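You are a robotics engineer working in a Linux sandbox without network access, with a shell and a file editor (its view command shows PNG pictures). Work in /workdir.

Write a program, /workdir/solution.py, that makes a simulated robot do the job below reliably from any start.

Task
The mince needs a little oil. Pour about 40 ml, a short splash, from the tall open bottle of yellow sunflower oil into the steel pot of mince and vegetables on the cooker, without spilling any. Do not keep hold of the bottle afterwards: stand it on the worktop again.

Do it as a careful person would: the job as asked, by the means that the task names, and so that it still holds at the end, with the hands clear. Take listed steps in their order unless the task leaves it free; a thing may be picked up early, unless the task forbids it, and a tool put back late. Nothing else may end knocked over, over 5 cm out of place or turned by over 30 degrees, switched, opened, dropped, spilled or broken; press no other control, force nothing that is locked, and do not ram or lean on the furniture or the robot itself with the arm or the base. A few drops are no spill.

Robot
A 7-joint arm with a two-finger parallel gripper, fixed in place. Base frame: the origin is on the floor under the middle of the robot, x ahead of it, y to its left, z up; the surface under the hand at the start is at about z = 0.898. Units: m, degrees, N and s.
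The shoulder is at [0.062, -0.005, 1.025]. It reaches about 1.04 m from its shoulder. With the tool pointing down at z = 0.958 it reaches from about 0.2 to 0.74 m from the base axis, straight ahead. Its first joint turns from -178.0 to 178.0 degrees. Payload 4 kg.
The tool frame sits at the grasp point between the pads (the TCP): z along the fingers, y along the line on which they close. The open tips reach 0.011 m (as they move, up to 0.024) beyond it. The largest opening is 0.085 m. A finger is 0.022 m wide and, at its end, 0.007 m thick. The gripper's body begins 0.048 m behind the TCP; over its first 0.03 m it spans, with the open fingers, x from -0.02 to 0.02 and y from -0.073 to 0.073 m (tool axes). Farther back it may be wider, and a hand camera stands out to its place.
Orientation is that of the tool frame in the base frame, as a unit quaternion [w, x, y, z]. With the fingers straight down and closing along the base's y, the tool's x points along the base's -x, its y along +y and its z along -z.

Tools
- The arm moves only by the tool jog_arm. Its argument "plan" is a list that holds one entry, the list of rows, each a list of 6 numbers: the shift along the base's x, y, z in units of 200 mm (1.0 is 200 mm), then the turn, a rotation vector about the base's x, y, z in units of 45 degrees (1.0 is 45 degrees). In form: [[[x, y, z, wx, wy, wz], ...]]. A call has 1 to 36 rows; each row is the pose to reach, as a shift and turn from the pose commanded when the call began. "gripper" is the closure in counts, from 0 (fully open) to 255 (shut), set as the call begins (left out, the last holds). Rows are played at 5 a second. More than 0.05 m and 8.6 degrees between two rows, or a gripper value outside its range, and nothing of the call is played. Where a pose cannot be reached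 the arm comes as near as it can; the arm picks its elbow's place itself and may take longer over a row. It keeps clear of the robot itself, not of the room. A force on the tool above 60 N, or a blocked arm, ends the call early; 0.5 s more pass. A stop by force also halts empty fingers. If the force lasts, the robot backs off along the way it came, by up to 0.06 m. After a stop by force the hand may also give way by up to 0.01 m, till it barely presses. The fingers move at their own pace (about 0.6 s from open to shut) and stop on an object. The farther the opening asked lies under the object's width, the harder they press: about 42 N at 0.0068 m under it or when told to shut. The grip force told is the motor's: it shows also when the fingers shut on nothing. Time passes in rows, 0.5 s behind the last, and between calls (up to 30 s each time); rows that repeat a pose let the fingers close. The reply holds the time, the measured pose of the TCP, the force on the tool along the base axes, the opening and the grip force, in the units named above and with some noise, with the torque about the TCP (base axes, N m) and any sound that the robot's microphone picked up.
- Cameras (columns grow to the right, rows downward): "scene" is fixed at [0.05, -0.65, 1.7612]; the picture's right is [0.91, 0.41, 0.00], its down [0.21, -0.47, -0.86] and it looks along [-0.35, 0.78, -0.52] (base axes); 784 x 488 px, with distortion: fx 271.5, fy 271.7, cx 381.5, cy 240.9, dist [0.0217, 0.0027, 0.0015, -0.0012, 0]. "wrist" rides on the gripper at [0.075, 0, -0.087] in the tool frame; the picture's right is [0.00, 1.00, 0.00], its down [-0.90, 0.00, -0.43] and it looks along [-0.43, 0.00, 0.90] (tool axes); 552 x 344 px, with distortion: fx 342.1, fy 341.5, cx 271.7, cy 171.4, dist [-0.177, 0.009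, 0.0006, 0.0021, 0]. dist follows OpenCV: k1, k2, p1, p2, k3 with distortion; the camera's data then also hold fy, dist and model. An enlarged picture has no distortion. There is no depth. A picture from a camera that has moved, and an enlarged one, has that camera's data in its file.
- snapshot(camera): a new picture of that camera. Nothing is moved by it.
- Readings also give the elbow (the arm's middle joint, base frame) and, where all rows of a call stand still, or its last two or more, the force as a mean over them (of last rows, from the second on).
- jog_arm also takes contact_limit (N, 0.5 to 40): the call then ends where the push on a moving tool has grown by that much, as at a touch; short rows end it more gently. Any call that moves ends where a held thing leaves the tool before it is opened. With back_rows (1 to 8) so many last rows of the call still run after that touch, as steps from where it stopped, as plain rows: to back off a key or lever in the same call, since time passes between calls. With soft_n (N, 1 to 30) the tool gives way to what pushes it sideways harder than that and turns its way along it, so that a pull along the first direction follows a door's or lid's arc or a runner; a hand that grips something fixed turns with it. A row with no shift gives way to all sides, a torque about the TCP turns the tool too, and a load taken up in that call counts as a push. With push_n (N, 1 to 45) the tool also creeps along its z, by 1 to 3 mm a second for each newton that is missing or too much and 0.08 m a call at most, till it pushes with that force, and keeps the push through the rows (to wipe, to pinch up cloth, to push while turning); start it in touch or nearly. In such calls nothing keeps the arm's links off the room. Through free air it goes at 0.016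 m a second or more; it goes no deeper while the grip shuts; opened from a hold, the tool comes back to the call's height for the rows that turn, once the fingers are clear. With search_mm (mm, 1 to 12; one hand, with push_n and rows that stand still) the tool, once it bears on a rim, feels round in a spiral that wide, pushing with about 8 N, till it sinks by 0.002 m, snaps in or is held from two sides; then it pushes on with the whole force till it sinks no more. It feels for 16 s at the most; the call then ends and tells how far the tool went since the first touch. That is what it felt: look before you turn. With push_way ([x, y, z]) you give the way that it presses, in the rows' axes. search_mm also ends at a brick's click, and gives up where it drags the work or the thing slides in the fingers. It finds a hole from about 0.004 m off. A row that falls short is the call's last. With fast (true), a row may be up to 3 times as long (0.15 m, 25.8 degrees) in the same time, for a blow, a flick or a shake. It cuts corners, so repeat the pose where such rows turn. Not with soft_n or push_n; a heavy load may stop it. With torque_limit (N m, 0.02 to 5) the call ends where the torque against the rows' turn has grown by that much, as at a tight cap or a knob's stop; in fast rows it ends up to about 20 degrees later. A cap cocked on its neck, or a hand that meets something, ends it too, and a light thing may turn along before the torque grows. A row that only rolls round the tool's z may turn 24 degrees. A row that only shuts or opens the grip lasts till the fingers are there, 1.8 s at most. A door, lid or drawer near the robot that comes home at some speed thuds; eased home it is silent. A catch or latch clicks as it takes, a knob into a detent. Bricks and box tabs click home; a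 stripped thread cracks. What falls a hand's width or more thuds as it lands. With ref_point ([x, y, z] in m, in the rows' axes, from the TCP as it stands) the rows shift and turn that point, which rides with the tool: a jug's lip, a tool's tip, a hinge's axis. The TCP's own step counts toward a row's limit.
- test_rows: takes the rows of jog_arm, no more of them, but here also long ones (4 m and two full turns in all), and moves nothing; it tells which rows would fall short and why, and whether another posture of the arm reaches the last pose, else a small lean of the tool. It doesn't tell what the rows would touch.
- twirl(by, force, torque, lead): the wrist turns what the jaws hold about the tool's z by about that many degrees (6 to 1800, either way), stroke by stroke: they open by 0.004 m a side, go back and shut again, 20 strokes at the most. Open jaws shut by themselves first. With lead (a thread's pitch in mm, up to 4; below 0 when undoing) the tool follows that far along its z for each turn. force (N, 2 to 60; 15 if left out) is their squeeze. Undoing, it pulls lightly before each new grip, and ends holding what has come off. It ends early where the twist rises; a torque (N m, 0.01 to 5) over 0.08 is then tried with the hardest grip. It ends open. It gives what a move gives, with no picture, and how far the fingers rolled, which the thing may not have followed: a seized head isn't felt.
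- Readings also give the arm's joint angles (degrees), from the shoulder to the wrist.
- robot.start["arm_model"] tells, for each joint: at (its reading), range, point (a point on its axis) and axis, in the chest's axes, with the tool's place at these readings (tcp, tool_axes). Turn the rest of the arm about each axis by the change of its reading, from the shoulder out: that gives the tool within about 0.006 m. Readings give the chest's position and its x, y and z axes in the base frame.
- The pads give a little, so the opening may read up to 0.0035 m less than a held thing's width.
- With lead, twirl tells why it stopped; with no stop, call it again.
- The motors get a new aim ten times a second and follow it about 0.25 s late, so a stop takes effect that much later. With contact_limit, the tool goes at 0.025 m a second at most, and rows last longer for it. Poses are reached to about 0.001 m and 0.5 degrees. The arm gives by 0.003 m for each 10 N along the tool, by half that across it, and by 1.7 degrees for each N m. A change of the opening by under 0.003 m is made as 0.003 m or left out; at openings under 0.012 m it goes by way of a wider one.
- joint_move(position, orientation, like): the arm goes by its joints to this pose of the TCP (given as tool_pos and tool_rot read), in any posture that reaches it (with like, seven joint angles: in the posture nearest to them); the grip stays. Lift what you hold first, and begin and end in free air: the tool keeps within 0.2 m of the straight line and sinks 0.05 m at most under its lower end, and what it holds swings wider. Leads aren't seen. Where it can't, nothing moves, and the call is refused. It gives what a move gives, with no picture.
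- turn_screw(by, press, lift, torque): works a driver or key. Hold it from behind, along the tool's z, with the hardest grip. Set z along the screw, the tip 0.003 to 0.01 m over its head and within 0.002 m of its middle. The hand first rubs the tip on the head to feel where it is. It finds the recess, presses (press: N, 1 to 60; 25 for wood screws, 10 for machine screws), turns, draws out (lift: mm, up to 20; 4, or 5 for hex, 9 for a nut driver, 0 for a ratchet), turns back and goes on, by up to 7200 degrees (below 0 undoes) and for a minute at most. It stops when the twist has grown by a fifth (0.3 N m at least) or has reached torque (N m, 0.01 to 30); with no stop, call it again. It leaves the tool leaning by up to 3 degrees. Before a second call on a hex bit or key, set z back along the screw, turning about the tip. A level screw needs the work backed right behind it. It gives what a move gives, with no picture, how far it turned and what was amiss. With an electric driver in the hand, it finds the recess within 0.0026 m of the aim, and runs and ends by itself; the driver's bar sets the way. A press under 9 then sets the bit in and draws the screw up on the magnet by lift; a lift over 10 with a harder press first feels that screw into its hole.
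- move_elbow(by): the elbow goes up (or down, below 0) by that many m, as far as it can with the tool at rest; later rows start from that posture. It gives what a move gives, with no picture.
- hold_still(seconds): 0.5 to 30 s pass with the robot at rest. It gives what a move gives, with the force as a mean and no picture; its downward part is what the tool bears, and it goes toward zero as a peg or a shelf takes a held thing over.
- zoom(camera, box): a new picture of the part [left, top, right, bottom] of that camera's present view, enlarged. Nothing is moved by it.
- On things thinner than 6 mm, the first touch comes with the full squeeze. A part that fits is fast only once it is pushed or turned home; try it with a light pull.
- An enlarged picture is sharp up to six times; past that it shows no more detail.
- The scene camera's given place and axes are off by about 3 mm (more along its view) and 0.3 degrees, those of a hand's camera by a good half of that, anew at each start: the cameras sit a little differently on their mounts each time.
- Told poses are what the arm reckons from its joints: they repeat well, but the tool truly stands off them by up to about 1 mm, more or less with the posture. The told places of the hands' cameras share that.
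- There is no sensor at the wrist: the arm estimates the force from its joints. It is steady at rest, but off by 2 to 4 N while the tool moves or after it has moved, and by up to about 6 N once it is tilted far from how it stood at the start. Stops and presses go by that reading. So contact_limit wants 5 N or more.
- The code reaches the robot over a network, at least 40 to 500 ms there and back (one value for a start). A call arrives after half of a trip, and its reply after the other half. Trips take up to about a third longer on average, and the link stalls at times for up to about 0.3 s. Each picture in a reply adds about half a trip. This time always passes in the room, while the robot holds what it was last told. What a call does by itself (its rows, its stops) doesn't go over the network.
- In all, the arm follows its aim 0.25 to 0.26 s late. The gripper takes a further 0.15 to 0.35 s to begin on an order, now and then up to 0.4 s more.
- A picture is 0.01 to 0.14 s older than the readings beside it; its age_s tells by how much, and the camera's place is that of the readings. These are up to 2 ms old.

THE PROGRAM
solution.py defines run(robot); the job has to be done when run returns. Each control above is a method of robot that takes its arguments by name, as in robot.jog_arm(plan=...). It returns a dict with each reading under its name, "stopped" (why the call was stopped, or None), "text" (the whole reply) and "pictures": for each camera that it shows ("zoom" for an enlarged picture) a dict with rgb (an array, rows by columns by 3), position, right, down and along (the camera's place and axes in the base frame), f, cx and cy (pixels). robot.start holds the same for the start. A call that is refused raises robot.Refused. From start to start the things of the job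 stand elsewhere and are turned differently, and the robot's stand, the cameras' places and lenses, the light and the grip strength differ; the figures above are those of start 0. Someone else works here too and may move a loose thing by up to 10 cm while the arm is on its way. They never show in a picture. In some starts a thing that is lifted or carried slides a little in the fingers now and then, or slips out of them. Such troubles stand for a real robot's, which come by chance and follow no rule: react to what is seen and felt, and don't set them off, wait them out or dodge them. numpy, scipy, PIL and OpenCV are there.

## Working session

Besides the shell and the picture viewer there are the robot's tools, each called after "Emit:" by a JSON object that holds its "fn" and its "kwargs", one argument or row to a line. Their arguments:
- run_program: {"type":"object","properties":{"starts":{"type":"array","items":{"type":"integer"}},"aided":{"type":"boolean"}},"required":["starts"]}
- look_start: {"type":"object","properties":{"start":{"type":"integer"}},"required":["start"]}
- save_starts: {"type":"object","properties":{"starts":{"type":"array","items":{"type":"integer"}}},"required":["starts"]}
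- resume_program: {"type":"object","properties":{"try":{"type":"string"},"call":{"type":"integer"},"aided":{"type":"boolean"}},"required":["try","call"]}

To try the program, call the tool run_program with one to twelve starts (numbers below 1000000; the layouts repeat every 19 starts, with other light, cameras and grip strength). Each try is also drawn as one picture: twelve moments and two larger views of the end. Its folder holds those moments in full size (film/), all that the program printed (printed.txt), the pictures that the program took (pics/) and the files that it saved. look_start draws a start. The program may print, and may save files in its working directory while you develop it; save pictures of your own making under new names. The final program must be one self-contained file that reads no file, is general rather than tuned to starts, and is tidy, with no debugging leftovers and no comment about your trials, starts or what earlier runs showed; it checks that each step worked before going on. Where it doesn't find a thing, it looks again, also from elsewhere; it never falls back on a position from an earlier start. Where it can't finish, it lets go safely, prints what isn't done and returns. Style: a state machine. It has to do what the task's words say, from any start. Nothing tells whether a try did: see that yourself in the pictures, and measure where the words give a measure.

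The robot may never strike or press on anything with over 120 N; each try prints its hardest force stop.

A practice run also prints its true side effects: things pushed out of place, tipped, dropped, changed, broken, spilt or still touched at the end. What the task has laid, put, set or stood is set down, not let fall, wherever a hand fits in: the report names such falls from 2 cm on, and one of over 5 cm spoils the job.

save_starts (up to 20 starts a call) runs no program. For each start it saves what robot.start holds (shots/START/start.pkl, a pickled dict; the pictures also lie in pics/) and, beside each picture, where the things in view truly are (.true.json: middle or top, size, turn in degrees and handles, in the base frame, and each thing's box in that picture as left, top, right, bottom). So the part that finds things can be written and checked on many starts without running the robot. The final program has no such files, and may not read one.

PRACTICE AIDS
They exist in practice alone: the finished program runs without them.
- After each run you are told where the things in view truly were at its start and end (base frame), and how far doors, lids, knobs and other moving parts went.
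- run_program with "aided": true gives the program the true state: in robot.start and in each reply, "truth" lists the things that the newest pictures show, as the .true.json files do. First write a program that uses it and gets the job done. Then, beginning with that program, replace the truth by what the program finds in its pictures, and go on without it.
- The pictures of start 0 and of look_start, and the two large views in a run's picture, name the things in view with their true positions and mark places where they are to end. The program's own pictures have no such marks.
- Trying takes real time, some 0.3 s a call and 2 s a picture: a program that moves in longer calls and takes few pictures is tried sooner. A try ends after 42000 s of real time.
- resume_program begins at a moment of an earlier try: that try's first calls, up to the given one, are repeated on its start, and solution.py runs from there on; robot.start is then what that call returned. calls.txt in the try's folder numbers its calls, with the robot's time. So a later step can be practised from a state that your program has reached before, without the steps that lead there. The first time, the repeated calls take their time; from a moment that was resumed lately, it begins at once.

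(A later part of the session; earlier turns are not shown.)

View /workdir/v_sc0.png

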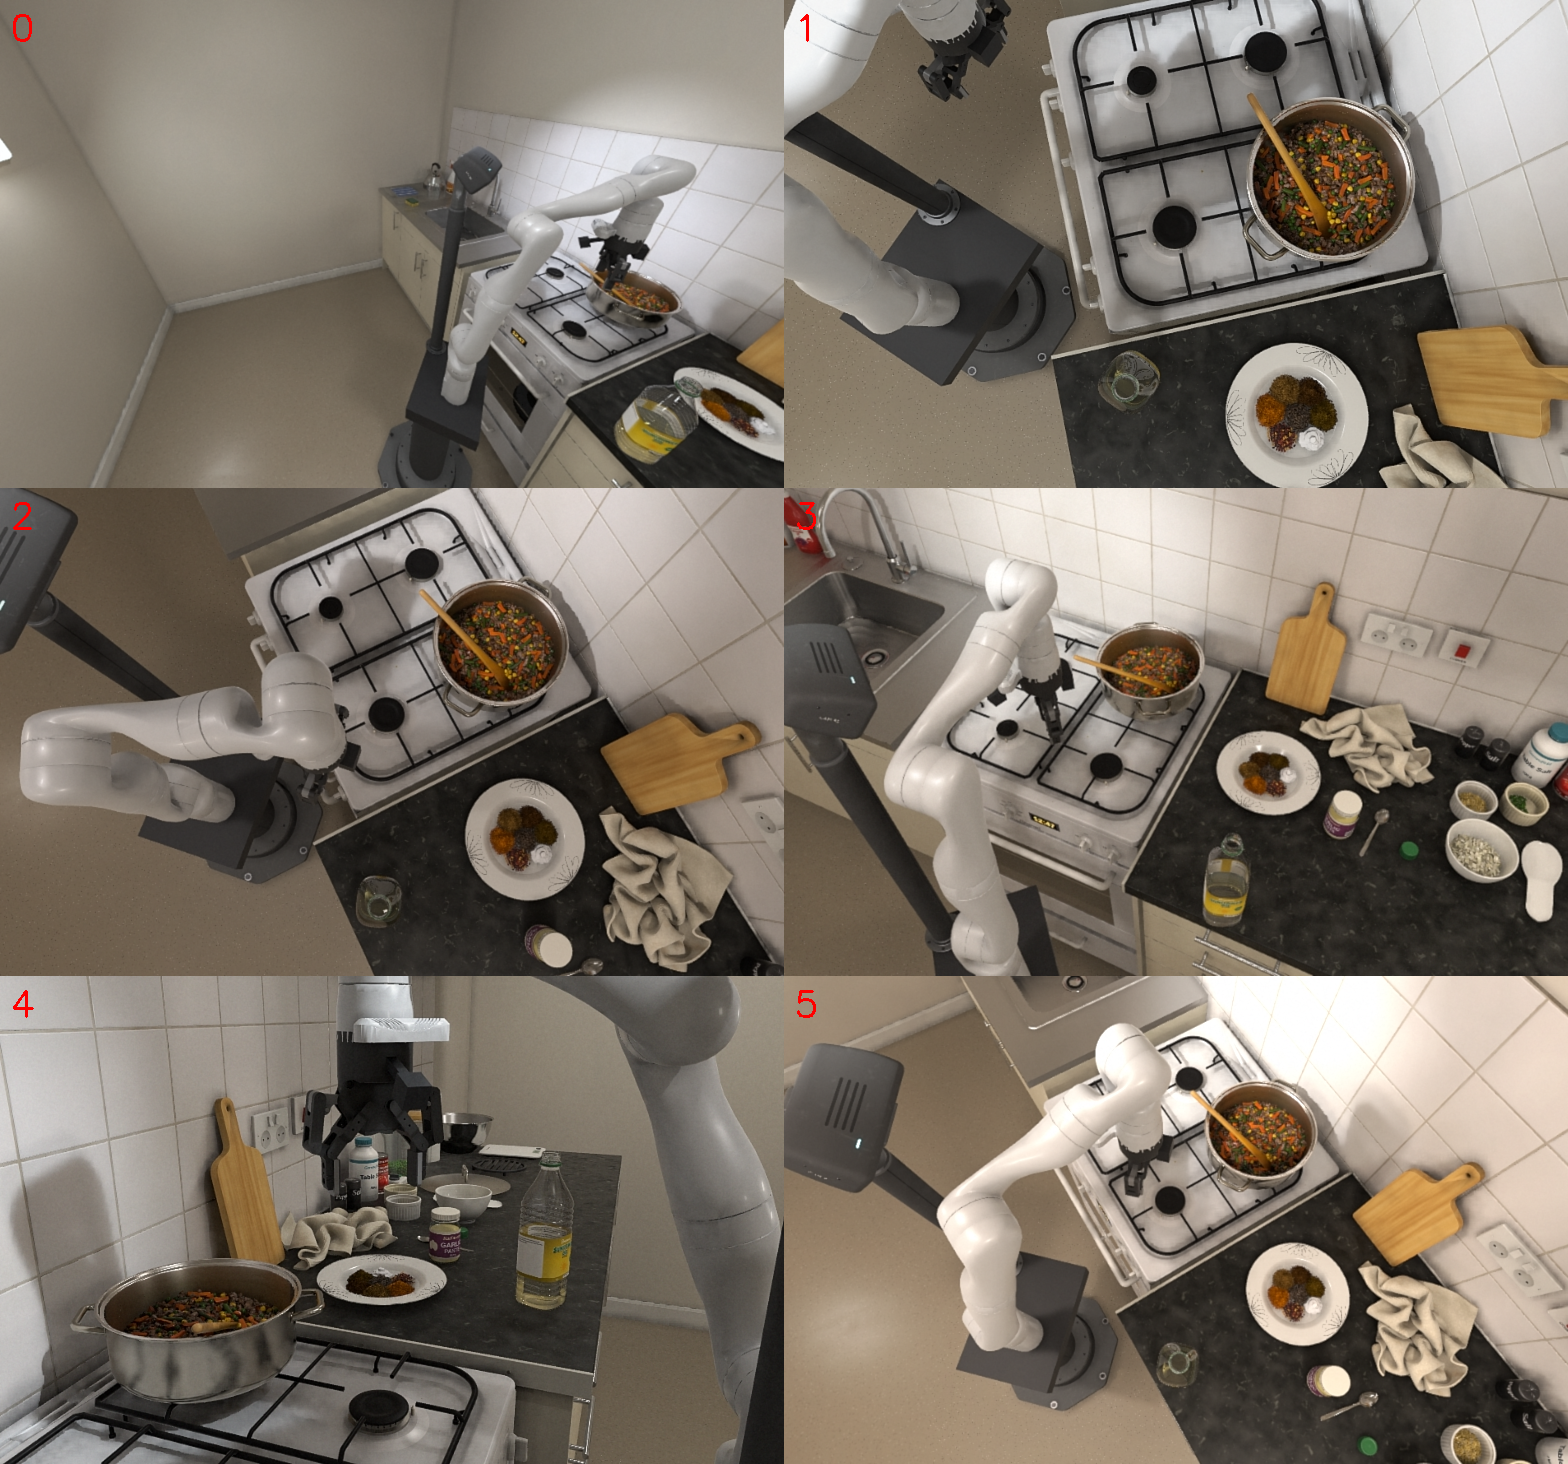

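View /workdir/v_sc1.png

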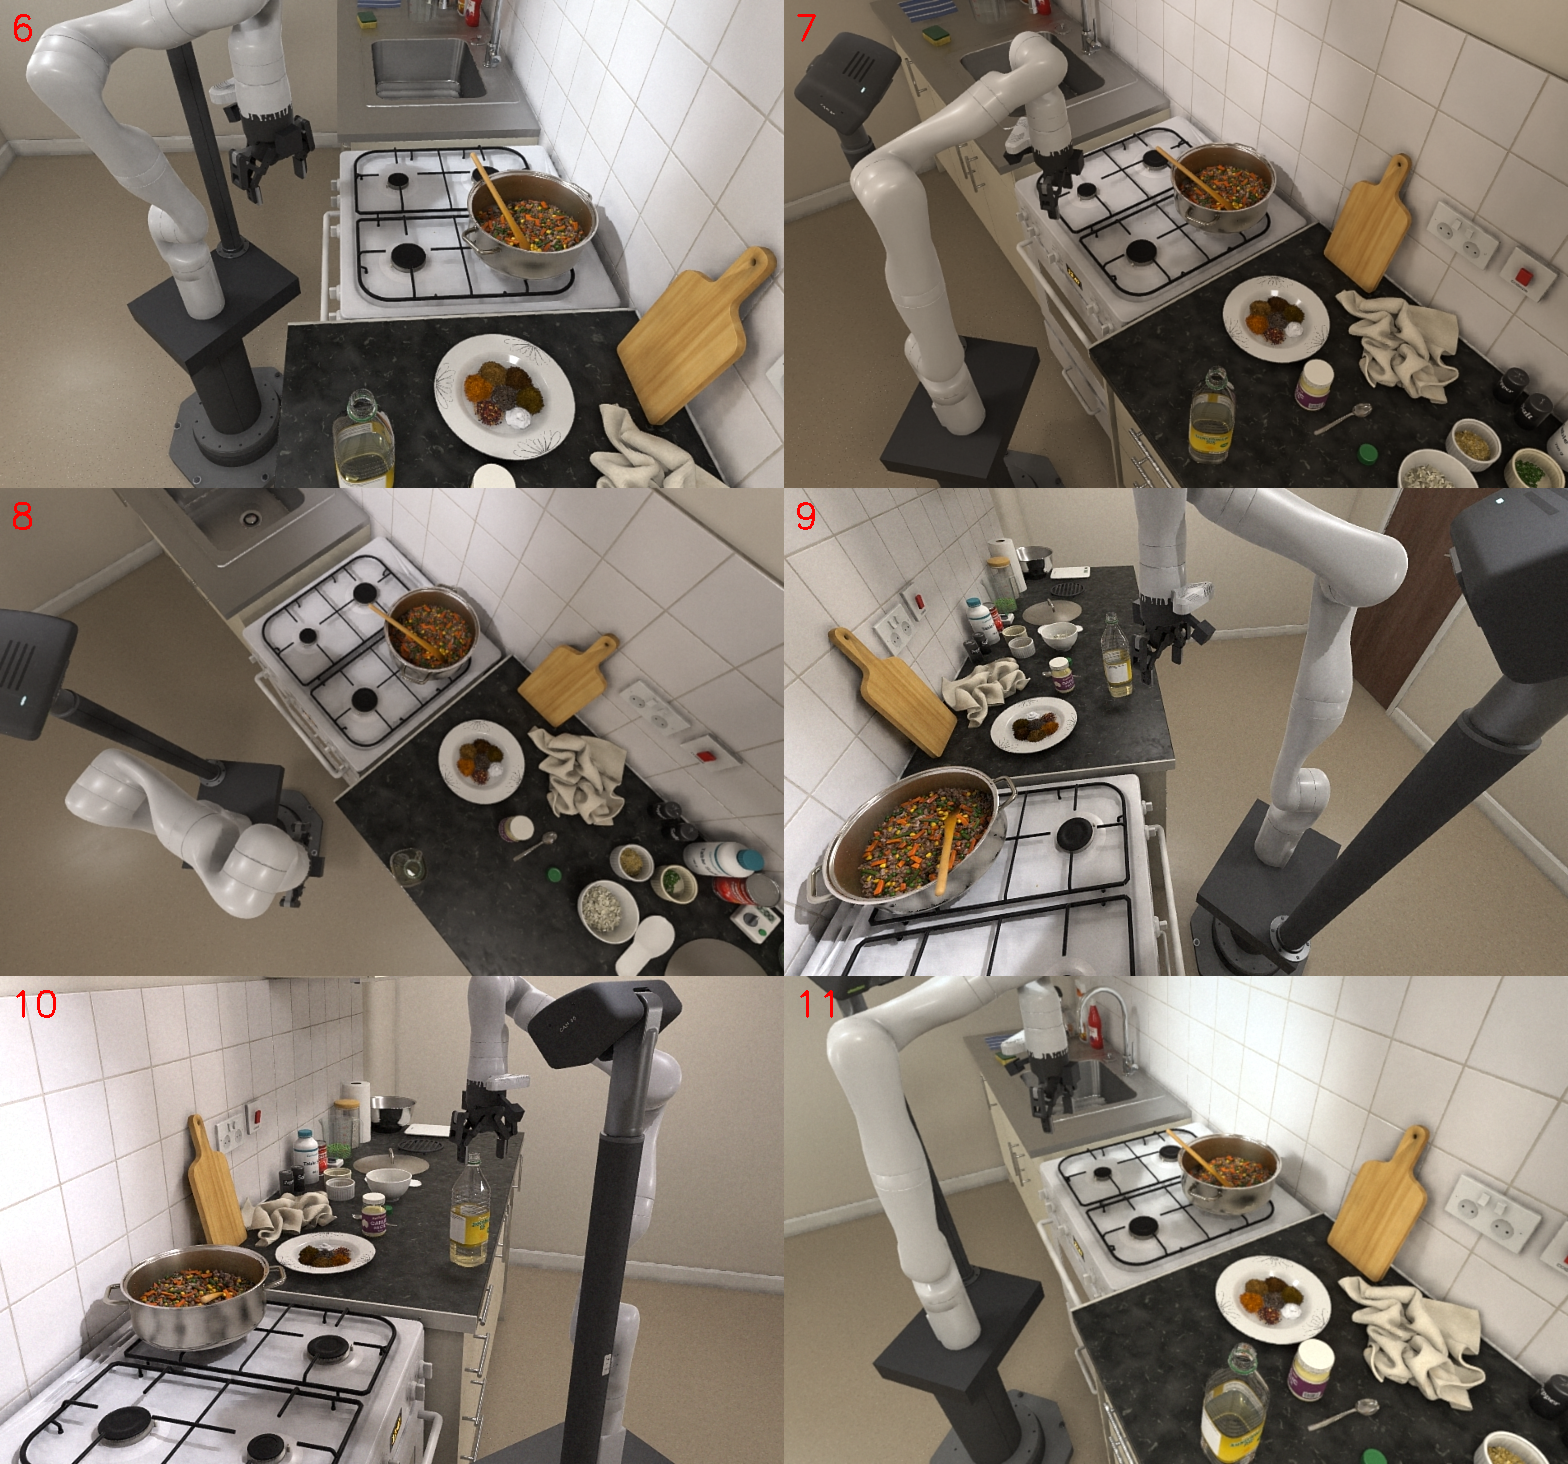

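View /workdir/v_sc2.png

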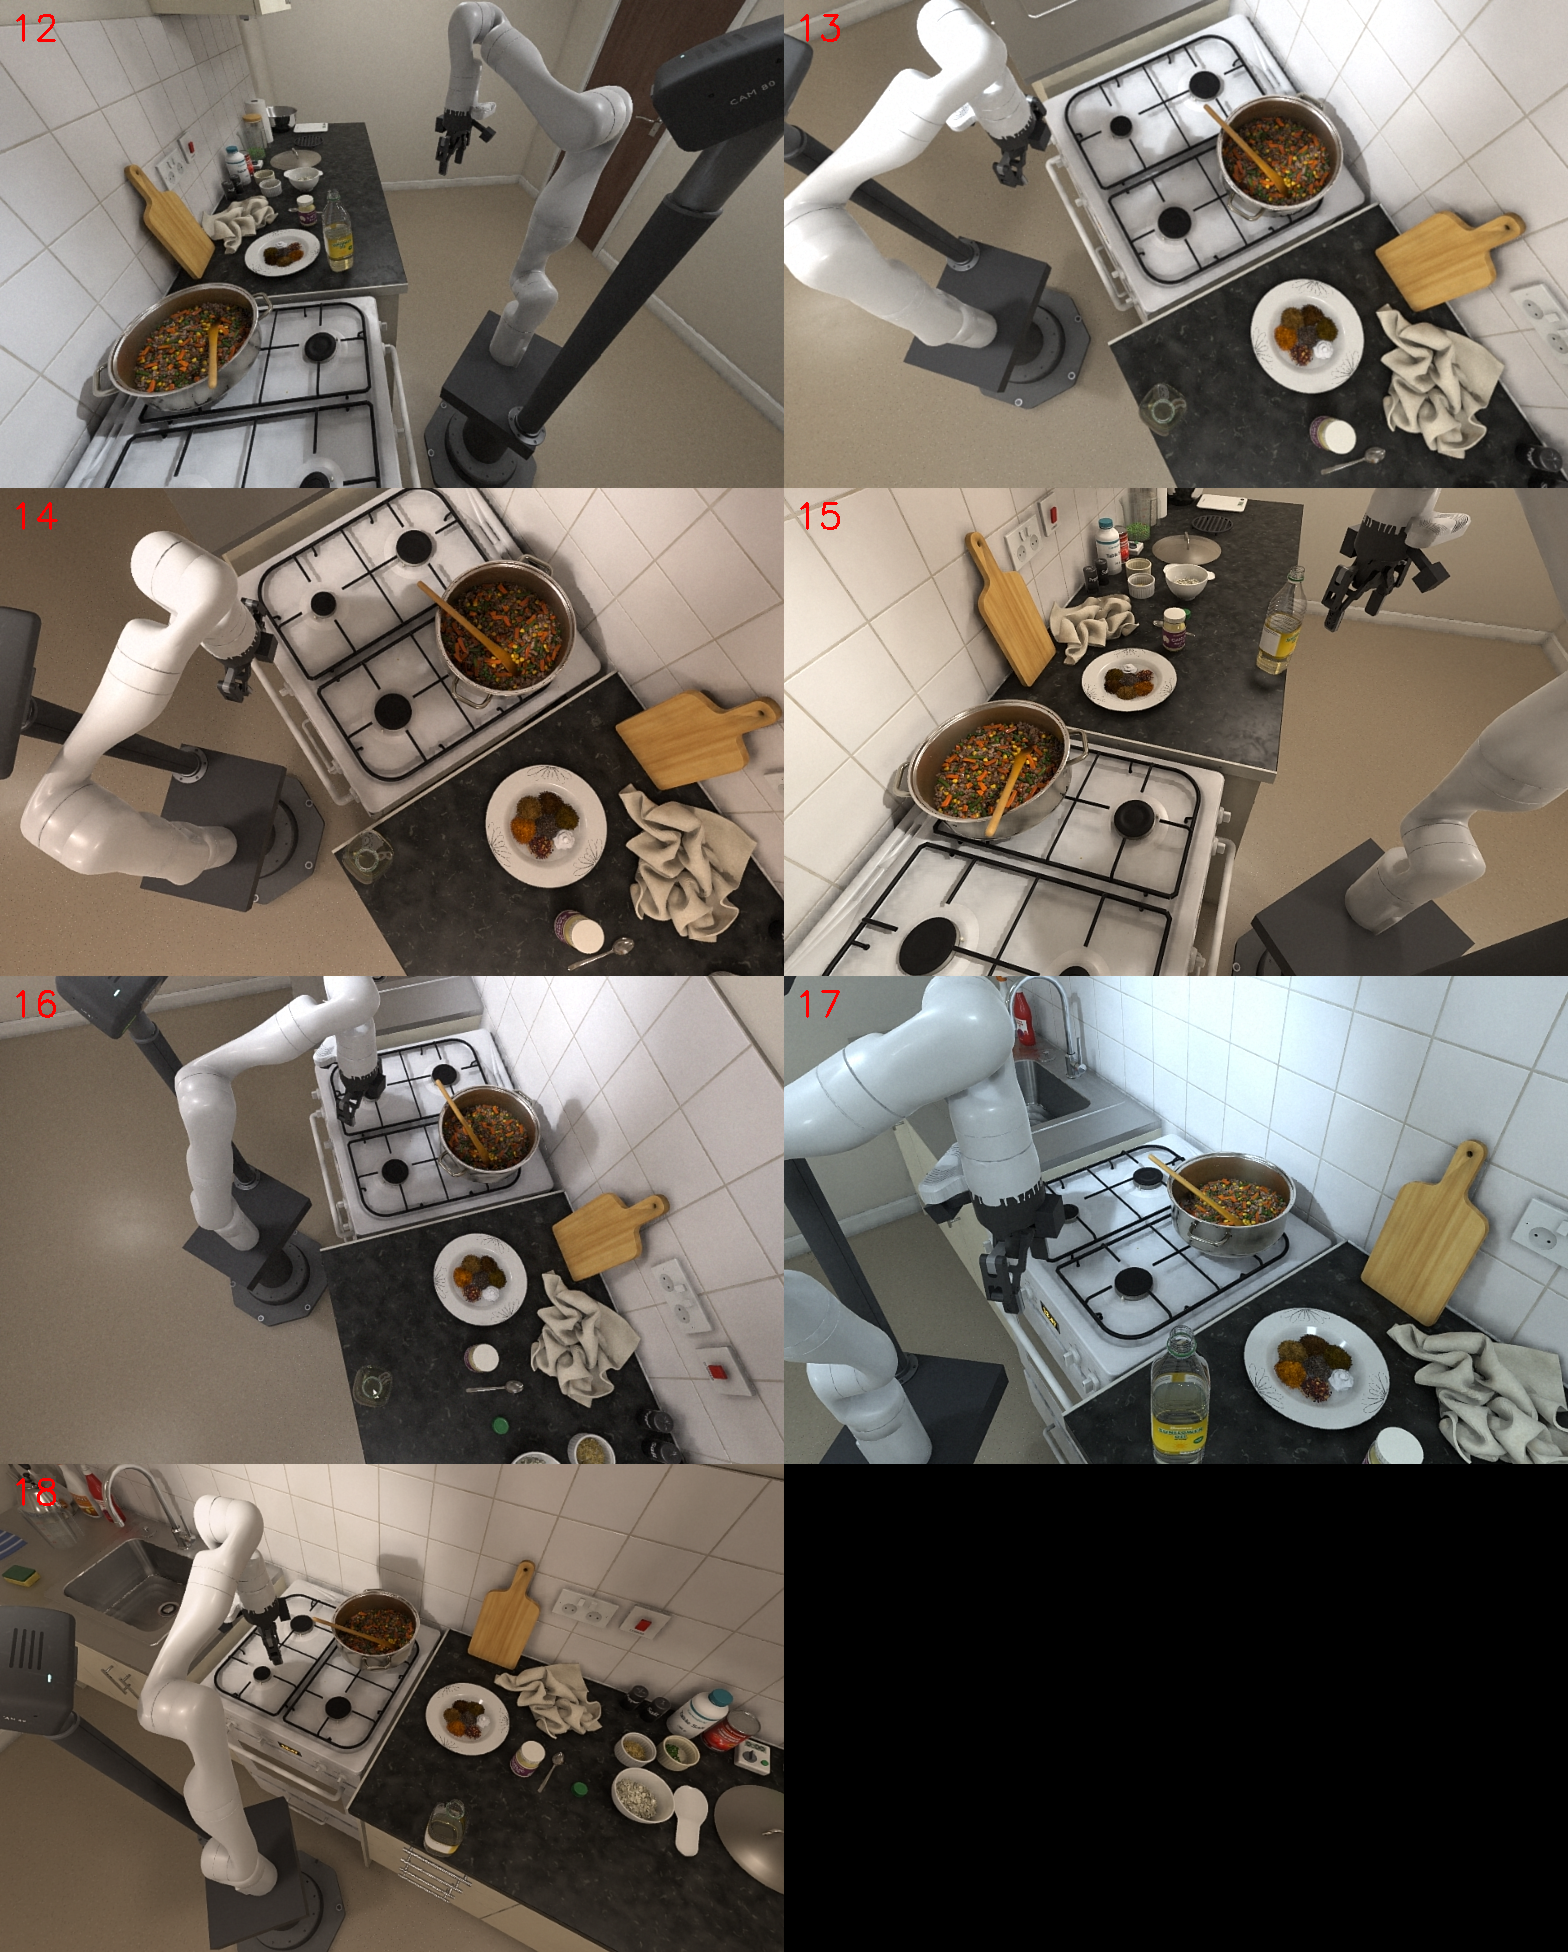

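View /workdir/v_wr0.png

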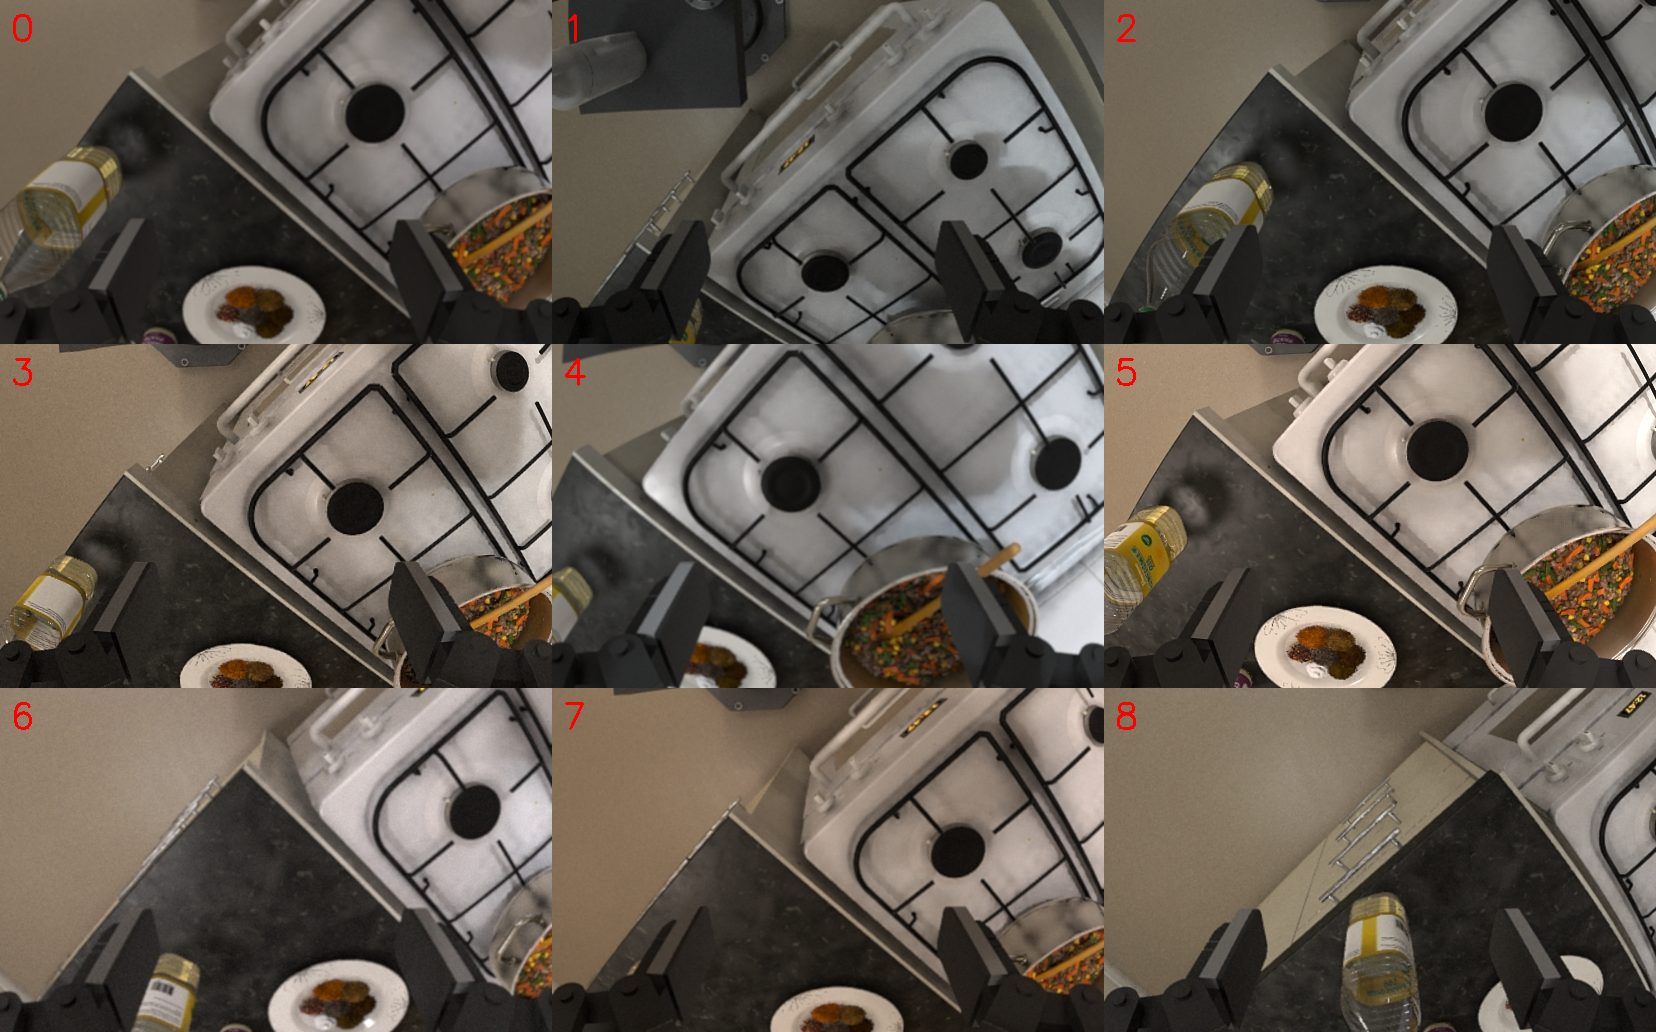

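```bash
cd /workdir; cat > crop.py <<'E'
import pickle, json, numpy as np, cv2
l=[]
for s in range(19):
    d=pickle.load(open(f'shots/{s}/start.pkl','rb'))
    for t in json.load(open(f'shots/{s}/pics/000_scene.true.json'))['things']:
        if 'bottle' in t['name']:
            b=t['box'];cx=(b[0]+b[2])//2;cy=(b[1]+b[3])//2
            im=np.pad(d['pictures']['scene']['rgb'],((200,200),(200,200),(0,0)))
            a=cv2.resize(im[cy+200-90:cy+200+90,cx+200-60:cx+200+60],None,fx=2.2,fy=2.2,interpolation=cv2.INTER_CUBIC)
            cv2.putText(a,f"{s} {t['yaw']}",(5,20),0,.6,(255,0,0),2);l.append(a)
while len(l)%7:l.append(l[0]*0)
cv2.imwrite('v.png',np.vstack([np.hstack(l[i:i+7]) for i in range(0,len(l),7)])[...,::-1])
E
python3 crop.py
```

```text
(no output)
```

View /workdir/v.png

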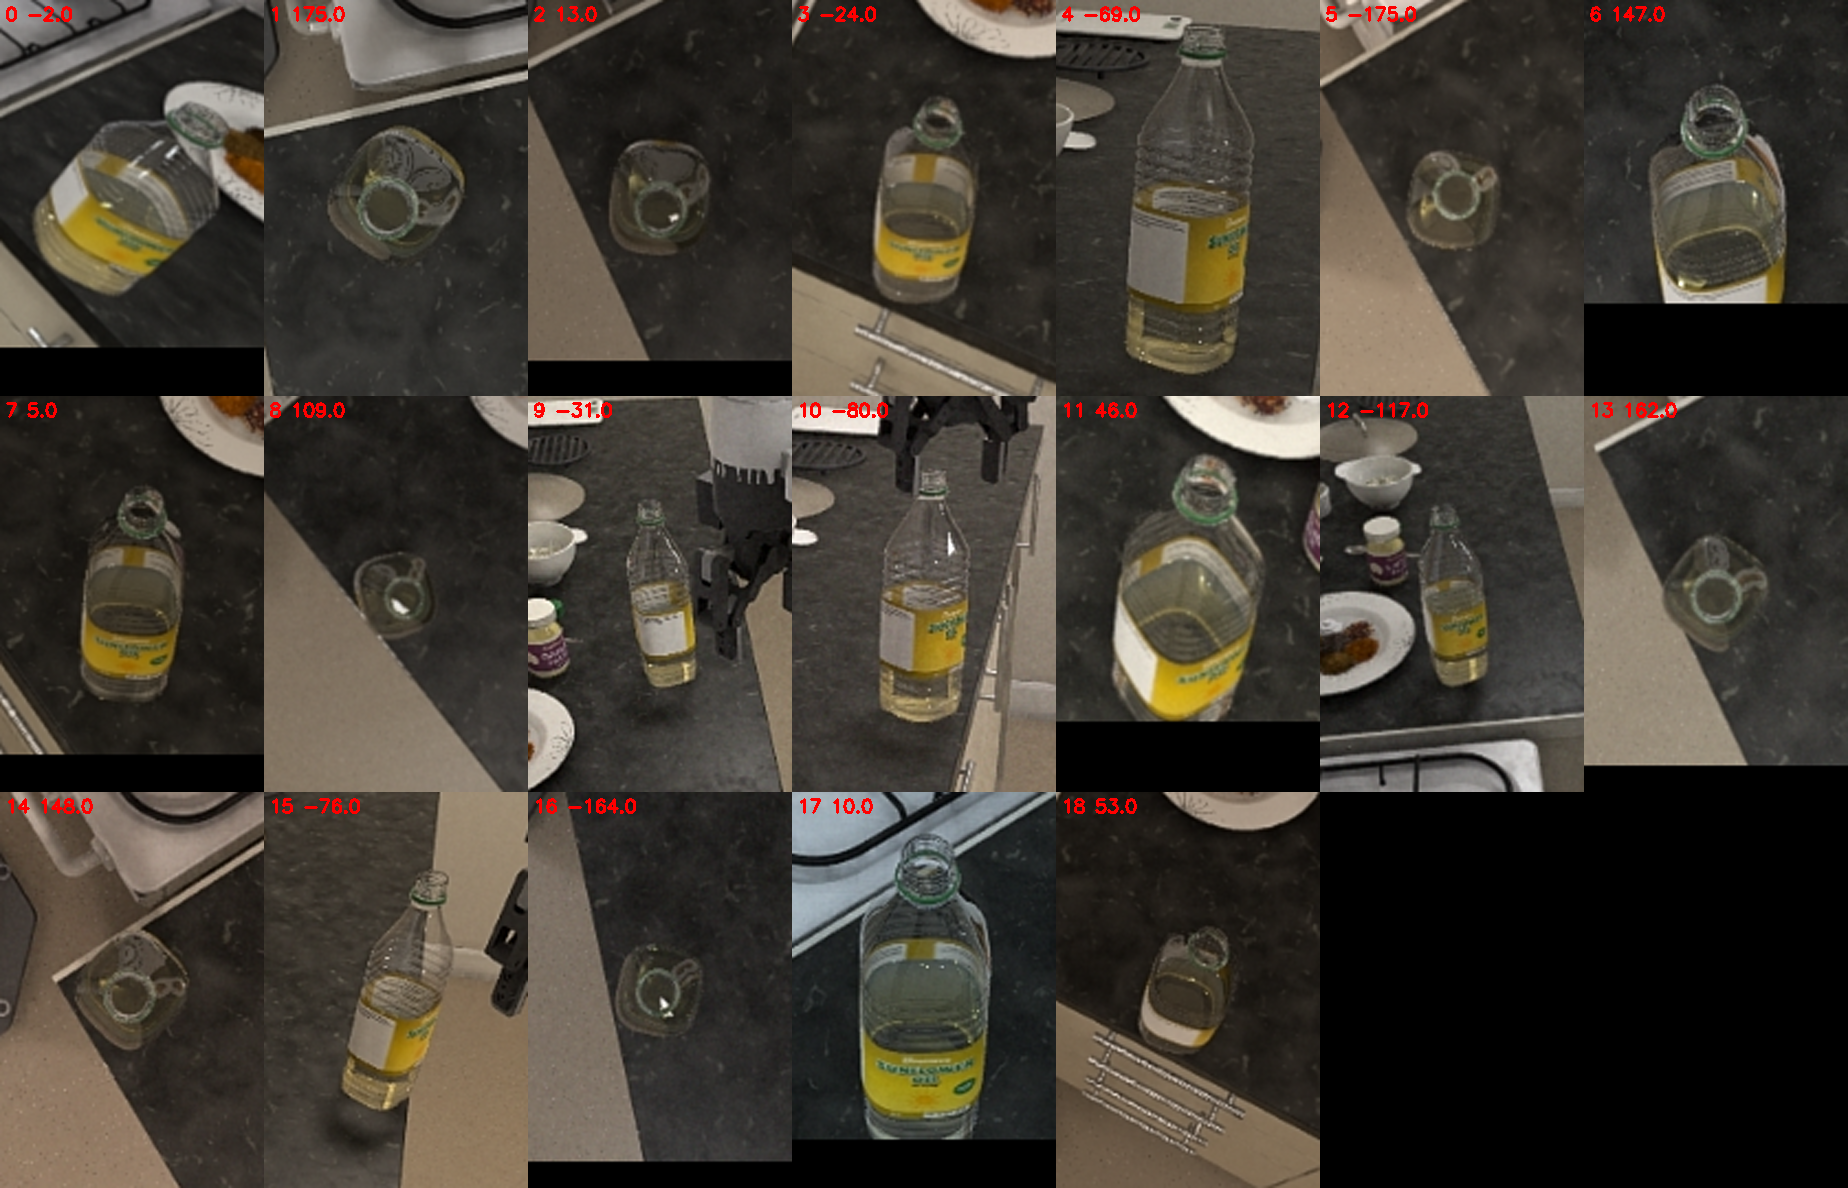

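```bash
mkdir -p /workdir/dev && cd /workdir/dev && cat > base.py <<'E'
import math
import time
import numpy as np
import cv2
from scipy.spatial.transform import Rotation as Rot
from scipy.optimize import least_squares

UP = np.array([0.0, 0.0, 1.0])


def quat_to_mat(q):
    return Rot.from_quat([q[1], q[2], q[3], q[0]]).as_matrix()


def mat_to_quat(m):
    x, y, z, w = Rot.from_matrix(m).as_quat()
    return [float(w), float(x), float(y), float(z)]


def turn(axis, deg):
    axis = np.asarray(axis, float)
    return Rot.from_rotvec(axis / np.linalg.norm(axis) * math.radians(deg)).as_matrix()


def heading(deg):
    return np.array([math.cos(math.radians(deg)), math.sin(math.radians(deg)), 0.0])


def hand_axes(azimuth, pitch, camera_up=True):
    z = heading(azimuth) * math.cos(math.radians(pitch)) - UP * math.sin(math.radians(pitch))
    y = heading(azimuth - 90 if camera_up else azimuth + 90)
    return np.column_stack([np.cross(y, z), y, z])


class Kin:
    def __init__(self, start):
        m = start["arm_model"]
        self.at = np.array(m["at"]); self.range = np.array(m["range"])
        o = np.array(start["chest position"]); A = np.array(start["chest axes"]).T
        self.point = np.array(m["point"]) @ A.T + o
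        self.axis = np.array(m["axis"]) @ A.T
        self.axis /= np.linalg.norm(self.axis, axis=1)[:, None]
        self.tcp = A @ np.array(m["tcp"]) + o
        self.rot = Rot.from_matrix(A @ np.array(m["tool_axes"]).T).as_matrix()

    def chain(self, q):
        R = np.eye(3); t = np.zeros(3); pts = []; axs = []
        for a, p, d in zip(self.axis, self.point, np.radians(np.asarray(q) - self.at)):
            pts.append(R @ p + t); axs.append(R @ a)
            K = np.array([[0, -a[2], a[1]], [a[2], 0, -a[0]], [-a[1], a[0], 0]])
            Q = np.eye(3) + math.sin(d) * K + (1 - math.cos(d)) * K @ K
            t = t + R @ (p - Q @ p); R = R @ Q
        return R @ self.tcp + t, R @ self.rot, np.array(pts), np.array(axs)

    def solve(self, pos, rot, q0, iters=60):
        q = np.array(q0, float)
        for _ in range(iters):
            p, R, pts, axs = self.chain(q)
            e = np.r_[pos - p, 0.3 * Rot.from_matrix(rot @ R.T).as_rotvec()]
            if np.linalg.norm(e) < 1e-4:
                return q
            J = np.vstack([np.cross(axs, p - pts).T, 0.3 * axs.T])
            free = np.ones(7, bool)
            for _ in range(3):
                Jf = J * free
                dq = np.degrees(Jf.T @ np.linalg.solve(Jf @ Jf.T + 1e-4 * np.eye(6), e))
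                dq *= min(1, 15 / (np.abs(dq).max() + 1e-9))
                out = (q + dq < self.range[:, 0]) | (q + dq > self.range[:, 1])
                if not (out & free).any(): break
                free &= ~out
            q = np.clip(q + dq, self.range[:, 0], self.range[:, 1])
        return None
E
cat > e1.py <<'E'

def pose(r): return np.array(r["tool_pos"]), quat_to_mat(r["tool_rot"])
def run(robot):
    s = robot.start
    print(s.keys()); print(s["truth"])
    b = [t for t in s["truth"] if "bottle" in t["name"]][0]
    c = np.array(b["centre"]); yaw = b["yaw"]
    k = Kin(s)
    az = (yaw + 45) % 90 - 45
    R = hand_axes(az, 0)
    p = c - heading(az) * 0.13; p[2] = 1.13
    r = robot.joint_move(position=list(p + [0,0,0.15]), orientation=mat_to_quat(R))
    print(r["text"]); print(r.keys())
    r = robot.snapshot(camera="scene"); print(r["text"])
    r = robot.jog_arm(plan=[[[0,0,-0.25*(i+1),0,0,0] for i in range(3)]]); print(r["text"]); print(r.keys(), r["pictures"].keys())
    r = robot.zoom(camera="wrist", box=[180,0,372,120]); print(r["text"]); print({a:(b if a!='rgb' else b.shape) for a,b in r["pictures"]["zoom"].items()})
    r = robot.zoom(camera="wrist", box=[180,110,372,230])
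    r = robot.zoom(camera="wrist", box=[180,220,372,340])
    for i in range(4):
        r = robot.hold_still(seconds=1); print(r["text"])
    r = robot.hold_still(seconds=10); print(r["text"])
E
cat base.py e1.py > ../solution.py
```

```text
(no output)
```

Emit:
{"fn": "run_program", "kwargs": {
  "starts": [7],
  "aided": true
}}

```text
start 7: the program ran to its end; ended at 29 s after 11 calls; force stops 0; side effects: none; picture: runs/002_start7/film.png
truly, at the start (base frame, m): sunflower oil bottle middle [0.638, -0.051, 1.056], turned 5.0 degrees; steel pot middle [0.577, 0.63, 0.991], turned -105.0 degrees; medium burner cap middle [0.397, 0.441, 0.919], turned -45.0 degrees; back right burner knob middle [0.296, 0.303, 0.828], turned to 0.0 degrees (shut 0.0, open 170.0); front right burner knob middle [0.349, 0.25, 0.828], turned to 0.0 degrees (shut 0.0, open 170.0)
truly, at the end (base frame, m): sunflower oil bottle middle [0.638, -0.051, 1.056], turned 5.0 degrees; steel pot middle [0.577, 0.63, 0.991], turned -105.0 degrees; jar lid middle [0.834, 0.092, 1.02], turned -85.0 degrees; garlic paste jar middle [0.834, 0.092, 0.971], turned -85.0 degrees
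truly, parts that move: back right burner knob turns from 0 (shut) to 170 (open) degrees: 0 at the start, 0 to 0 on the way, 0 at the end; front right burner knob turns from 0 (shut) to 170 (open) degrees: 0 at the start, 0 to 0 on the way, 0 at the end
rm can', "joints allow a turn about the tool's z of", 'chest position', 'chest axes', 'truth', 'pictures']) dict_keys([])
2.62 times; it has an f, cx and cy of its own
{'position': array([ 0.4218, -0.0707,  1.2843]), 'right': array([ 8.810e-02, -9.961e-01, -8.000e-04]), 'down': array([-0.4276, -0.0372, -0.9032]), 'along': array([ 0.8997,  0.0799, -0.4292]), 'f': 896.0, 'cx': 264.6, 'cy': 481.9, 'age_s': 0.035, 'rgb': (347, 552, 3)}
time_s: 13.4
tool_pos: [0.5086, -0.0623, 1.2085]
tool_rot: [-0.031, 0.706, 0.031, 0.706]
wrist_force: [1.2, -0.2, -0.3]
mean force: [1.19, -0.23, -0.26]
wrist_torque: [0.24, -0.24, 0.06]
width: 0.0853
grasp_force: 0.1
joint angles: [8.4, -8.6, 36.9, 145.0, 42.7, -53.5, -22.7]
elbow: [0.0028, -0.0151, 1.4411]
chest position: [0.0001, -0.0, 1.0249]
chest axes: [[1.0, 0.0, 0.0], [0.0, 1.0, 0.0], [0.0, 0.0, 1.0]]
time_s: 15.0
tool_pos: [0.5086, -0.0623, 1.2086]
tool_rot: [-0.031, 0.706, 0.031, 0.706]
wrist_force: [1.2, -0.3, -0.2]
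mean force: [1.22, -0.23, -0.27]
wrist_torque: [0.25, -0.21, 0.05]
width: 0.0853
grasp_force: 0.1
joint angles: [8.4, -8.6, 36.9, 145.0, 42.7, -53.5, -22.7]
elbow: [0.0028, -0.0151, 1.4411]
chest position: [0.0001, -0.0, 1.0249]
chest axes: [[1.0, 0.0, 0.0], [0.0, 1.0, 0.0], [0.0, 0.0, 1.0]]
time_s: 16.6
tool_pos: [0.5086, -0.0623, 1.2086]
tool_rot: [-0.031, 0.706, 0.031, 0.706]
wrist_force: [1.3, -0.2, -0.3]
mean force: [1.21, -0.2, -0.29]
wrist_torque: [0.23, -0.22, 0.05]
width: 0.0853
grasp_force: 0.1
joint angles: [8.4, -8.6, 36.9, 145.0, 42.7, -53.5, -22.7]
elbow: [0.0028, -0.0151, 1.4411]
chest position: [0.0001, -0.0, 1.0249]
chest axes: [[1.0, 0.0, 0.0], [0.0, 1.0, 0.0], [0.0, 0.0, 1.0]]
time_s: 18.2
tool_pos: [0.5086, -0.0623, 1.2086]
tool_rot: [-0.031, 0.706, 0.031, 0.706]
wrist_force: [1.2, -0.2, -0.3]
mean force: [1.23, -0.19, -0.29]
wrist_torque: [0.23, -0.23, 0.06]
width: 0.0853
grasp_force: 0.0
joint angles: [8.4, -8.6, 36.9, 145.0, 42.7, -53.5, -22.7]
elbow: [0.0028, -0.0151, 1.4411]
chest position: [0.0001, -0.0, 1.0249]
chest axes: [[1.0, 0.0, 0.0], [0.0, 1.0, 0.0], [0.0, 0.0, 1.0]]
time_s: 28.8
tool_pos: [0.5086, -0.0623, 1.2086]
tool_rot: [-0.031, 0.706, 0.031, 0.706]
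wrist_force: [1.2, -0.2, -0.4]
mean force: [1.21, -0.21, -0.33]
wrist_torque: [0.25, -0.24, 0.03]
width: 0.0853
grasp_force: 0.1
joint angles: [8.4, -8.6, 36.9, 145.0, 42.7, -53.5, -22.7]
elbow: [0.0028, -0.0151, 1.4411]
chest position: [0.0001, -0.0, 1.0249]
chest axes: [[1.0, 0.0, 0.0], [0.0, 1.0, 0.0], [0.0, 0.0, 1.0]]
```

```bash
cd /workdir/runs/002_start7; ls -R . | head -50; cat calls.txt; head -c 5000 printed.txt
```

```text
.:
calls.txt
film
film.png
pics
printed.txt
solution.py

./film:
00_0s.png
01_0s.png
02_8s.png
03_8s.png
04_8s.png
05_8s.png
06_13s.png
07_13s.png
08_29s.png
09_29s.png
10_29s.png
11_29s.png

./pics:
000_scene.json
000_scene.png
000_wrist.json
000_wrist.png
003_scene.json
003_scene.png
005_zoom.json
005_zoom.png
006_zoom.json
006_zoom.png
007_zoom.json
007_zoom.png
1 7.5 s joint_move
2 7.6 s snapshot
3 11.2 s jog_arm
4 11.4 s zoom
5 11.5 s zoom
6 11.7 s zoom
7 13.4 s hold_still
8 15.0 s hold_still
9 16.6 s hold_still
10 18.2 s hold_still
11 28.8 s hold_still
dict_keys(['stopped', 'text', 'time_s', 'tool_pos', 'tool_rot', 'wrist_force', 'wrist_torque', 'width', 'grasp_force', 'joint angles', 'elbow', 'chest position', 'chest axes', 'truth', 'pictures', 'arm_model'])
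[{'name': 'sunflower oil bottle', 'centre': [0.638, -0.051, 1.056], 'size': [0.08, 0.08, 0.273], 'yaw': 5.0, 'tilt': 0, 'foot_top_z': [0.92, 1.193]}, {'name': 'steel pot', 'centre': [0.577, 0.63, 0.991], 'size': [0.341, 0.278, 0.107], 'yaw': -105.0, 'tilt': 0, 'foot_top_z': [0.938, 1.045], 'handles': [[0.535, 0.472, 1.021], [0.62, 0.787, 1.021]]}, {'name': 'medium burner cap', 'centre': [0.397, 0.441, 0.919], 'size': [0.08, 0.08, 0.007], 'yaw': -45.0, 'tilt': 0, 'foot_top_z': [0.915, 0.922]}, {'name': 'back right burner knob', 'centre': [0.296, 0.303, 0.828], 'handles': [[0.29, 0.297, 0.828]], 'moves': 'turns', 'axis': [-0.71, -0.71, 0.0], 'pivot': [0.304, 0.311, 0.828], 'now': 0.0, 'shut_open': [0.0, 170.0]}, {'name': 'front right burner knob', 'centre': [0.349, 0.25, 0.828], 'handles': [[0.343, 0.244, 0.828]], 'moves': 'turns', 'axis': [-0.71, -0.71, 0.0], 'pivot': [0.357, 0.258, 0.828], 'now': 0.0, 'shut_open': [0.0, 170.0]}]
time_s: 7.5
tool_pos: [0.5083, -0.0628, 1.2801]
tool_rot: [-0.033, 0.706, 0.031, 0.707]
wrist_force: [1.1, -0.1, -1.6]
wrist_torque: [0.15, -0.53, 0.08]
width: 0.0853
grasp_force: 0.0
joint angles: [41.6, -29.8, 45.4, 135.0, 12.5, -21.9, 8.9]
elbow: [-0.0889, -0.1419, 1.392]
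chest position: [0.0001, -0.0, 1.0249]
chest axes: [[1.0, 0.0, 0.0], [0.0, 1.0, 0.0], [0.0, 0.0, 1.0]]
dict_keys(['stopped', 'text', 'time_s', 'tool_pos', 'tool_rot', 'wrist_force', 'wrist_torque', 'width', 'grasp_force', 'joint angles', 'elbow', 'chest position', 'chest axes', 'truth', 'pictures'])
taken
time_s: 11.2
tool_pos: [0.5086, -0.0623, 1.2085]
tool_rot: [-0.031, 0.706, 0.031, 0.706]
wrist_force: [1.2, -0.3, -0.3]
wrist_torque: [0.26, -0.23, 0.05]
width: 0.0853
grasp_force: 0.1
joint angles: [8.4, -8.6, 36.9, 145.0, 42.7, -53.5, -22.7]
elbow: [0.0028, -0.0151, 1.4411]
out of reach, approached as far as the arm can: row 2 (row 2: joint 4 at its end (1 is at the shoulder); short by 0.029 m and 0.0 degrees)
joints allow a turn about the tool's z of: [150.0, -200.0]
chest position: [0.0001, -0.0, 1.0249]
chest axes: [[1.0, 0.0, 0.0], [0.0, 1.0, 0.0], [0.0, 0.0, 1.0]]
dict_keys(['stopped', 'text', 'time_s', 'tool_pos', 'tool_rot', 'wrist_force', 'wrist_torque', 'width', 'grasp_force', 'joint angles', 'elbow', 'out of reach, approached as far as the arm can', "joints allow a turn about the tool's z of", 'chest position', 'chest axes', 'truth', 'pictures']) dict_keys([])
2.62 times; it has an f, cx and cy of its own
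{'position': array([ 0.4218, -0.0707,  1.2843]), 'right': array([ 8.810e-02, -9.961e-01, -8.000e-04]), 'down': array([-0.4276, -0.0372, -0.9032]), 'along': array([ 0.8997,  0.0799, -0.4292]), 'f': 896.0, 'cx': 264.6, 'cy': 481.9, 'age_s': 0.035, 'rgb': (347, 552, 3)}
time_s: 13.4
tool_pos: [0.5086, -0.0623, 1.2085]
tool_rot: [-0.031, 0.706, 0.031, 0.706]
wrist_force: [1.2, -0.2, -0.3]
mean force: [1.19, -0.23, -0.26]
wrist_torque: [0.24, -0.24, 0.06]
width: 0.0853
grasp_force: 0.1
joint angles: [8.4, -8.6, 36.9, 145.0, 42.7, -53.5, -22.7]
elbow: [0.0028, -0.0151, 1.4411]
chest position: [0.0001, -0.0, 1.0249]
chest axes: [[1.0, 0.0, 0.0], [0.0, 1.0, 0.0], [0.0, 0.0, 1.0]]
time_s: 15.0
tool_pos: [0.5086, -0.0623, 1.2086]
tool_rot: [-0.031, 0.706, 0.031, 0.706]
wrist_force: [1.2, -0.3, -0.2]
mean force: [1.22, -0.23, -0.27]
wrist_torque: [0.25, -0.21, 0.05]
width: 0.0853
grasp_force: 0.1
joint angles: [8.4, -8.6, 36.9, 145.0, 42.7, -53.5, -22.7]
elbow: [0.0028, -0.0151, 1.4411]
chest position: [0.0001, -0.0, 1.0249]
chest axes: [[1.0, 0.0, 0.0], [0.0, 1.0, 0.0], [0.0, 0.0, 1.0]]
time_s: 16.6
tool_pos: [0.5086, -0.0623, 1.2086]
tool_rot: [-0.031, 0.706, 0.031, 0.706]
wrist_force: [1.3, -0.2, -0.3]
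mean force: [1.21, -0.2, -0.29]
wrist_torque: [0.23, -0.22, 0.05]
width: 0.0853
grasp_force: 0.1
joint angles: [8.4, -8.6, 36.9, 145.0, 42.7, -53.5, -22.7]
elbow: [0.0028, -0.0151, 1.4411]
chest position: [0.0001, -0.0, 1.0249]
chest axes: [[1.0, 0.0, 0.0], [0.0, 1.0, 0.0], [0.0, 0.0, 1.0]]
time_s: 18.2
tool_pos: [0.5086, -0.0623, 1.2086]
tool_rot: [-0.031, 0.706, 0.031, 0.706]
wrist_force: [1.2, -0.2, -0.3]
mean force: [1.23, -0.19, -0.29]
wrist_torque: [0.23, -0.23, 0.06]
width: 0.0853
grasp_force: 0.0
joint angles: [8.4, -8.6, 36.9, 145.0, 42.7, -53.5, -22.7]
elbow: [0.0028, -0.0151, 1.4411]
chest position: [0.0001, -0.0, 1.0249]
chest axes: [[1.0, 0.0, 0.0], [0.0, 1.0, 0.0], [0.0, 0.0, 1.0]]
time_s: 28.8
tool_pos: [0.5086, -0.0623, 1.2086]
tool_rot: [-0.031, 0.706, 0.031, 0.706]
wrist_force: [1.2, -0.2, -0.4]
mean force: [1.21, -0.21, -0.33]
wrist_torque: [0.25, -0.24, 0.03]
width: 0.0853
grasp_force: 0.1
joint angles: [8.4, -8.6, 36.9, 145.0, 42.7, -53.5, -22.7]
elbow: [0.0028, -0.0151, 1.4411]
chest position: [0.0001, -0.0, 1.0249]
chest axes: [[1.0, 0.0, 0.0], [0.0, 1.0, 0.0], [0.0, 0.0, 1.0]]
```

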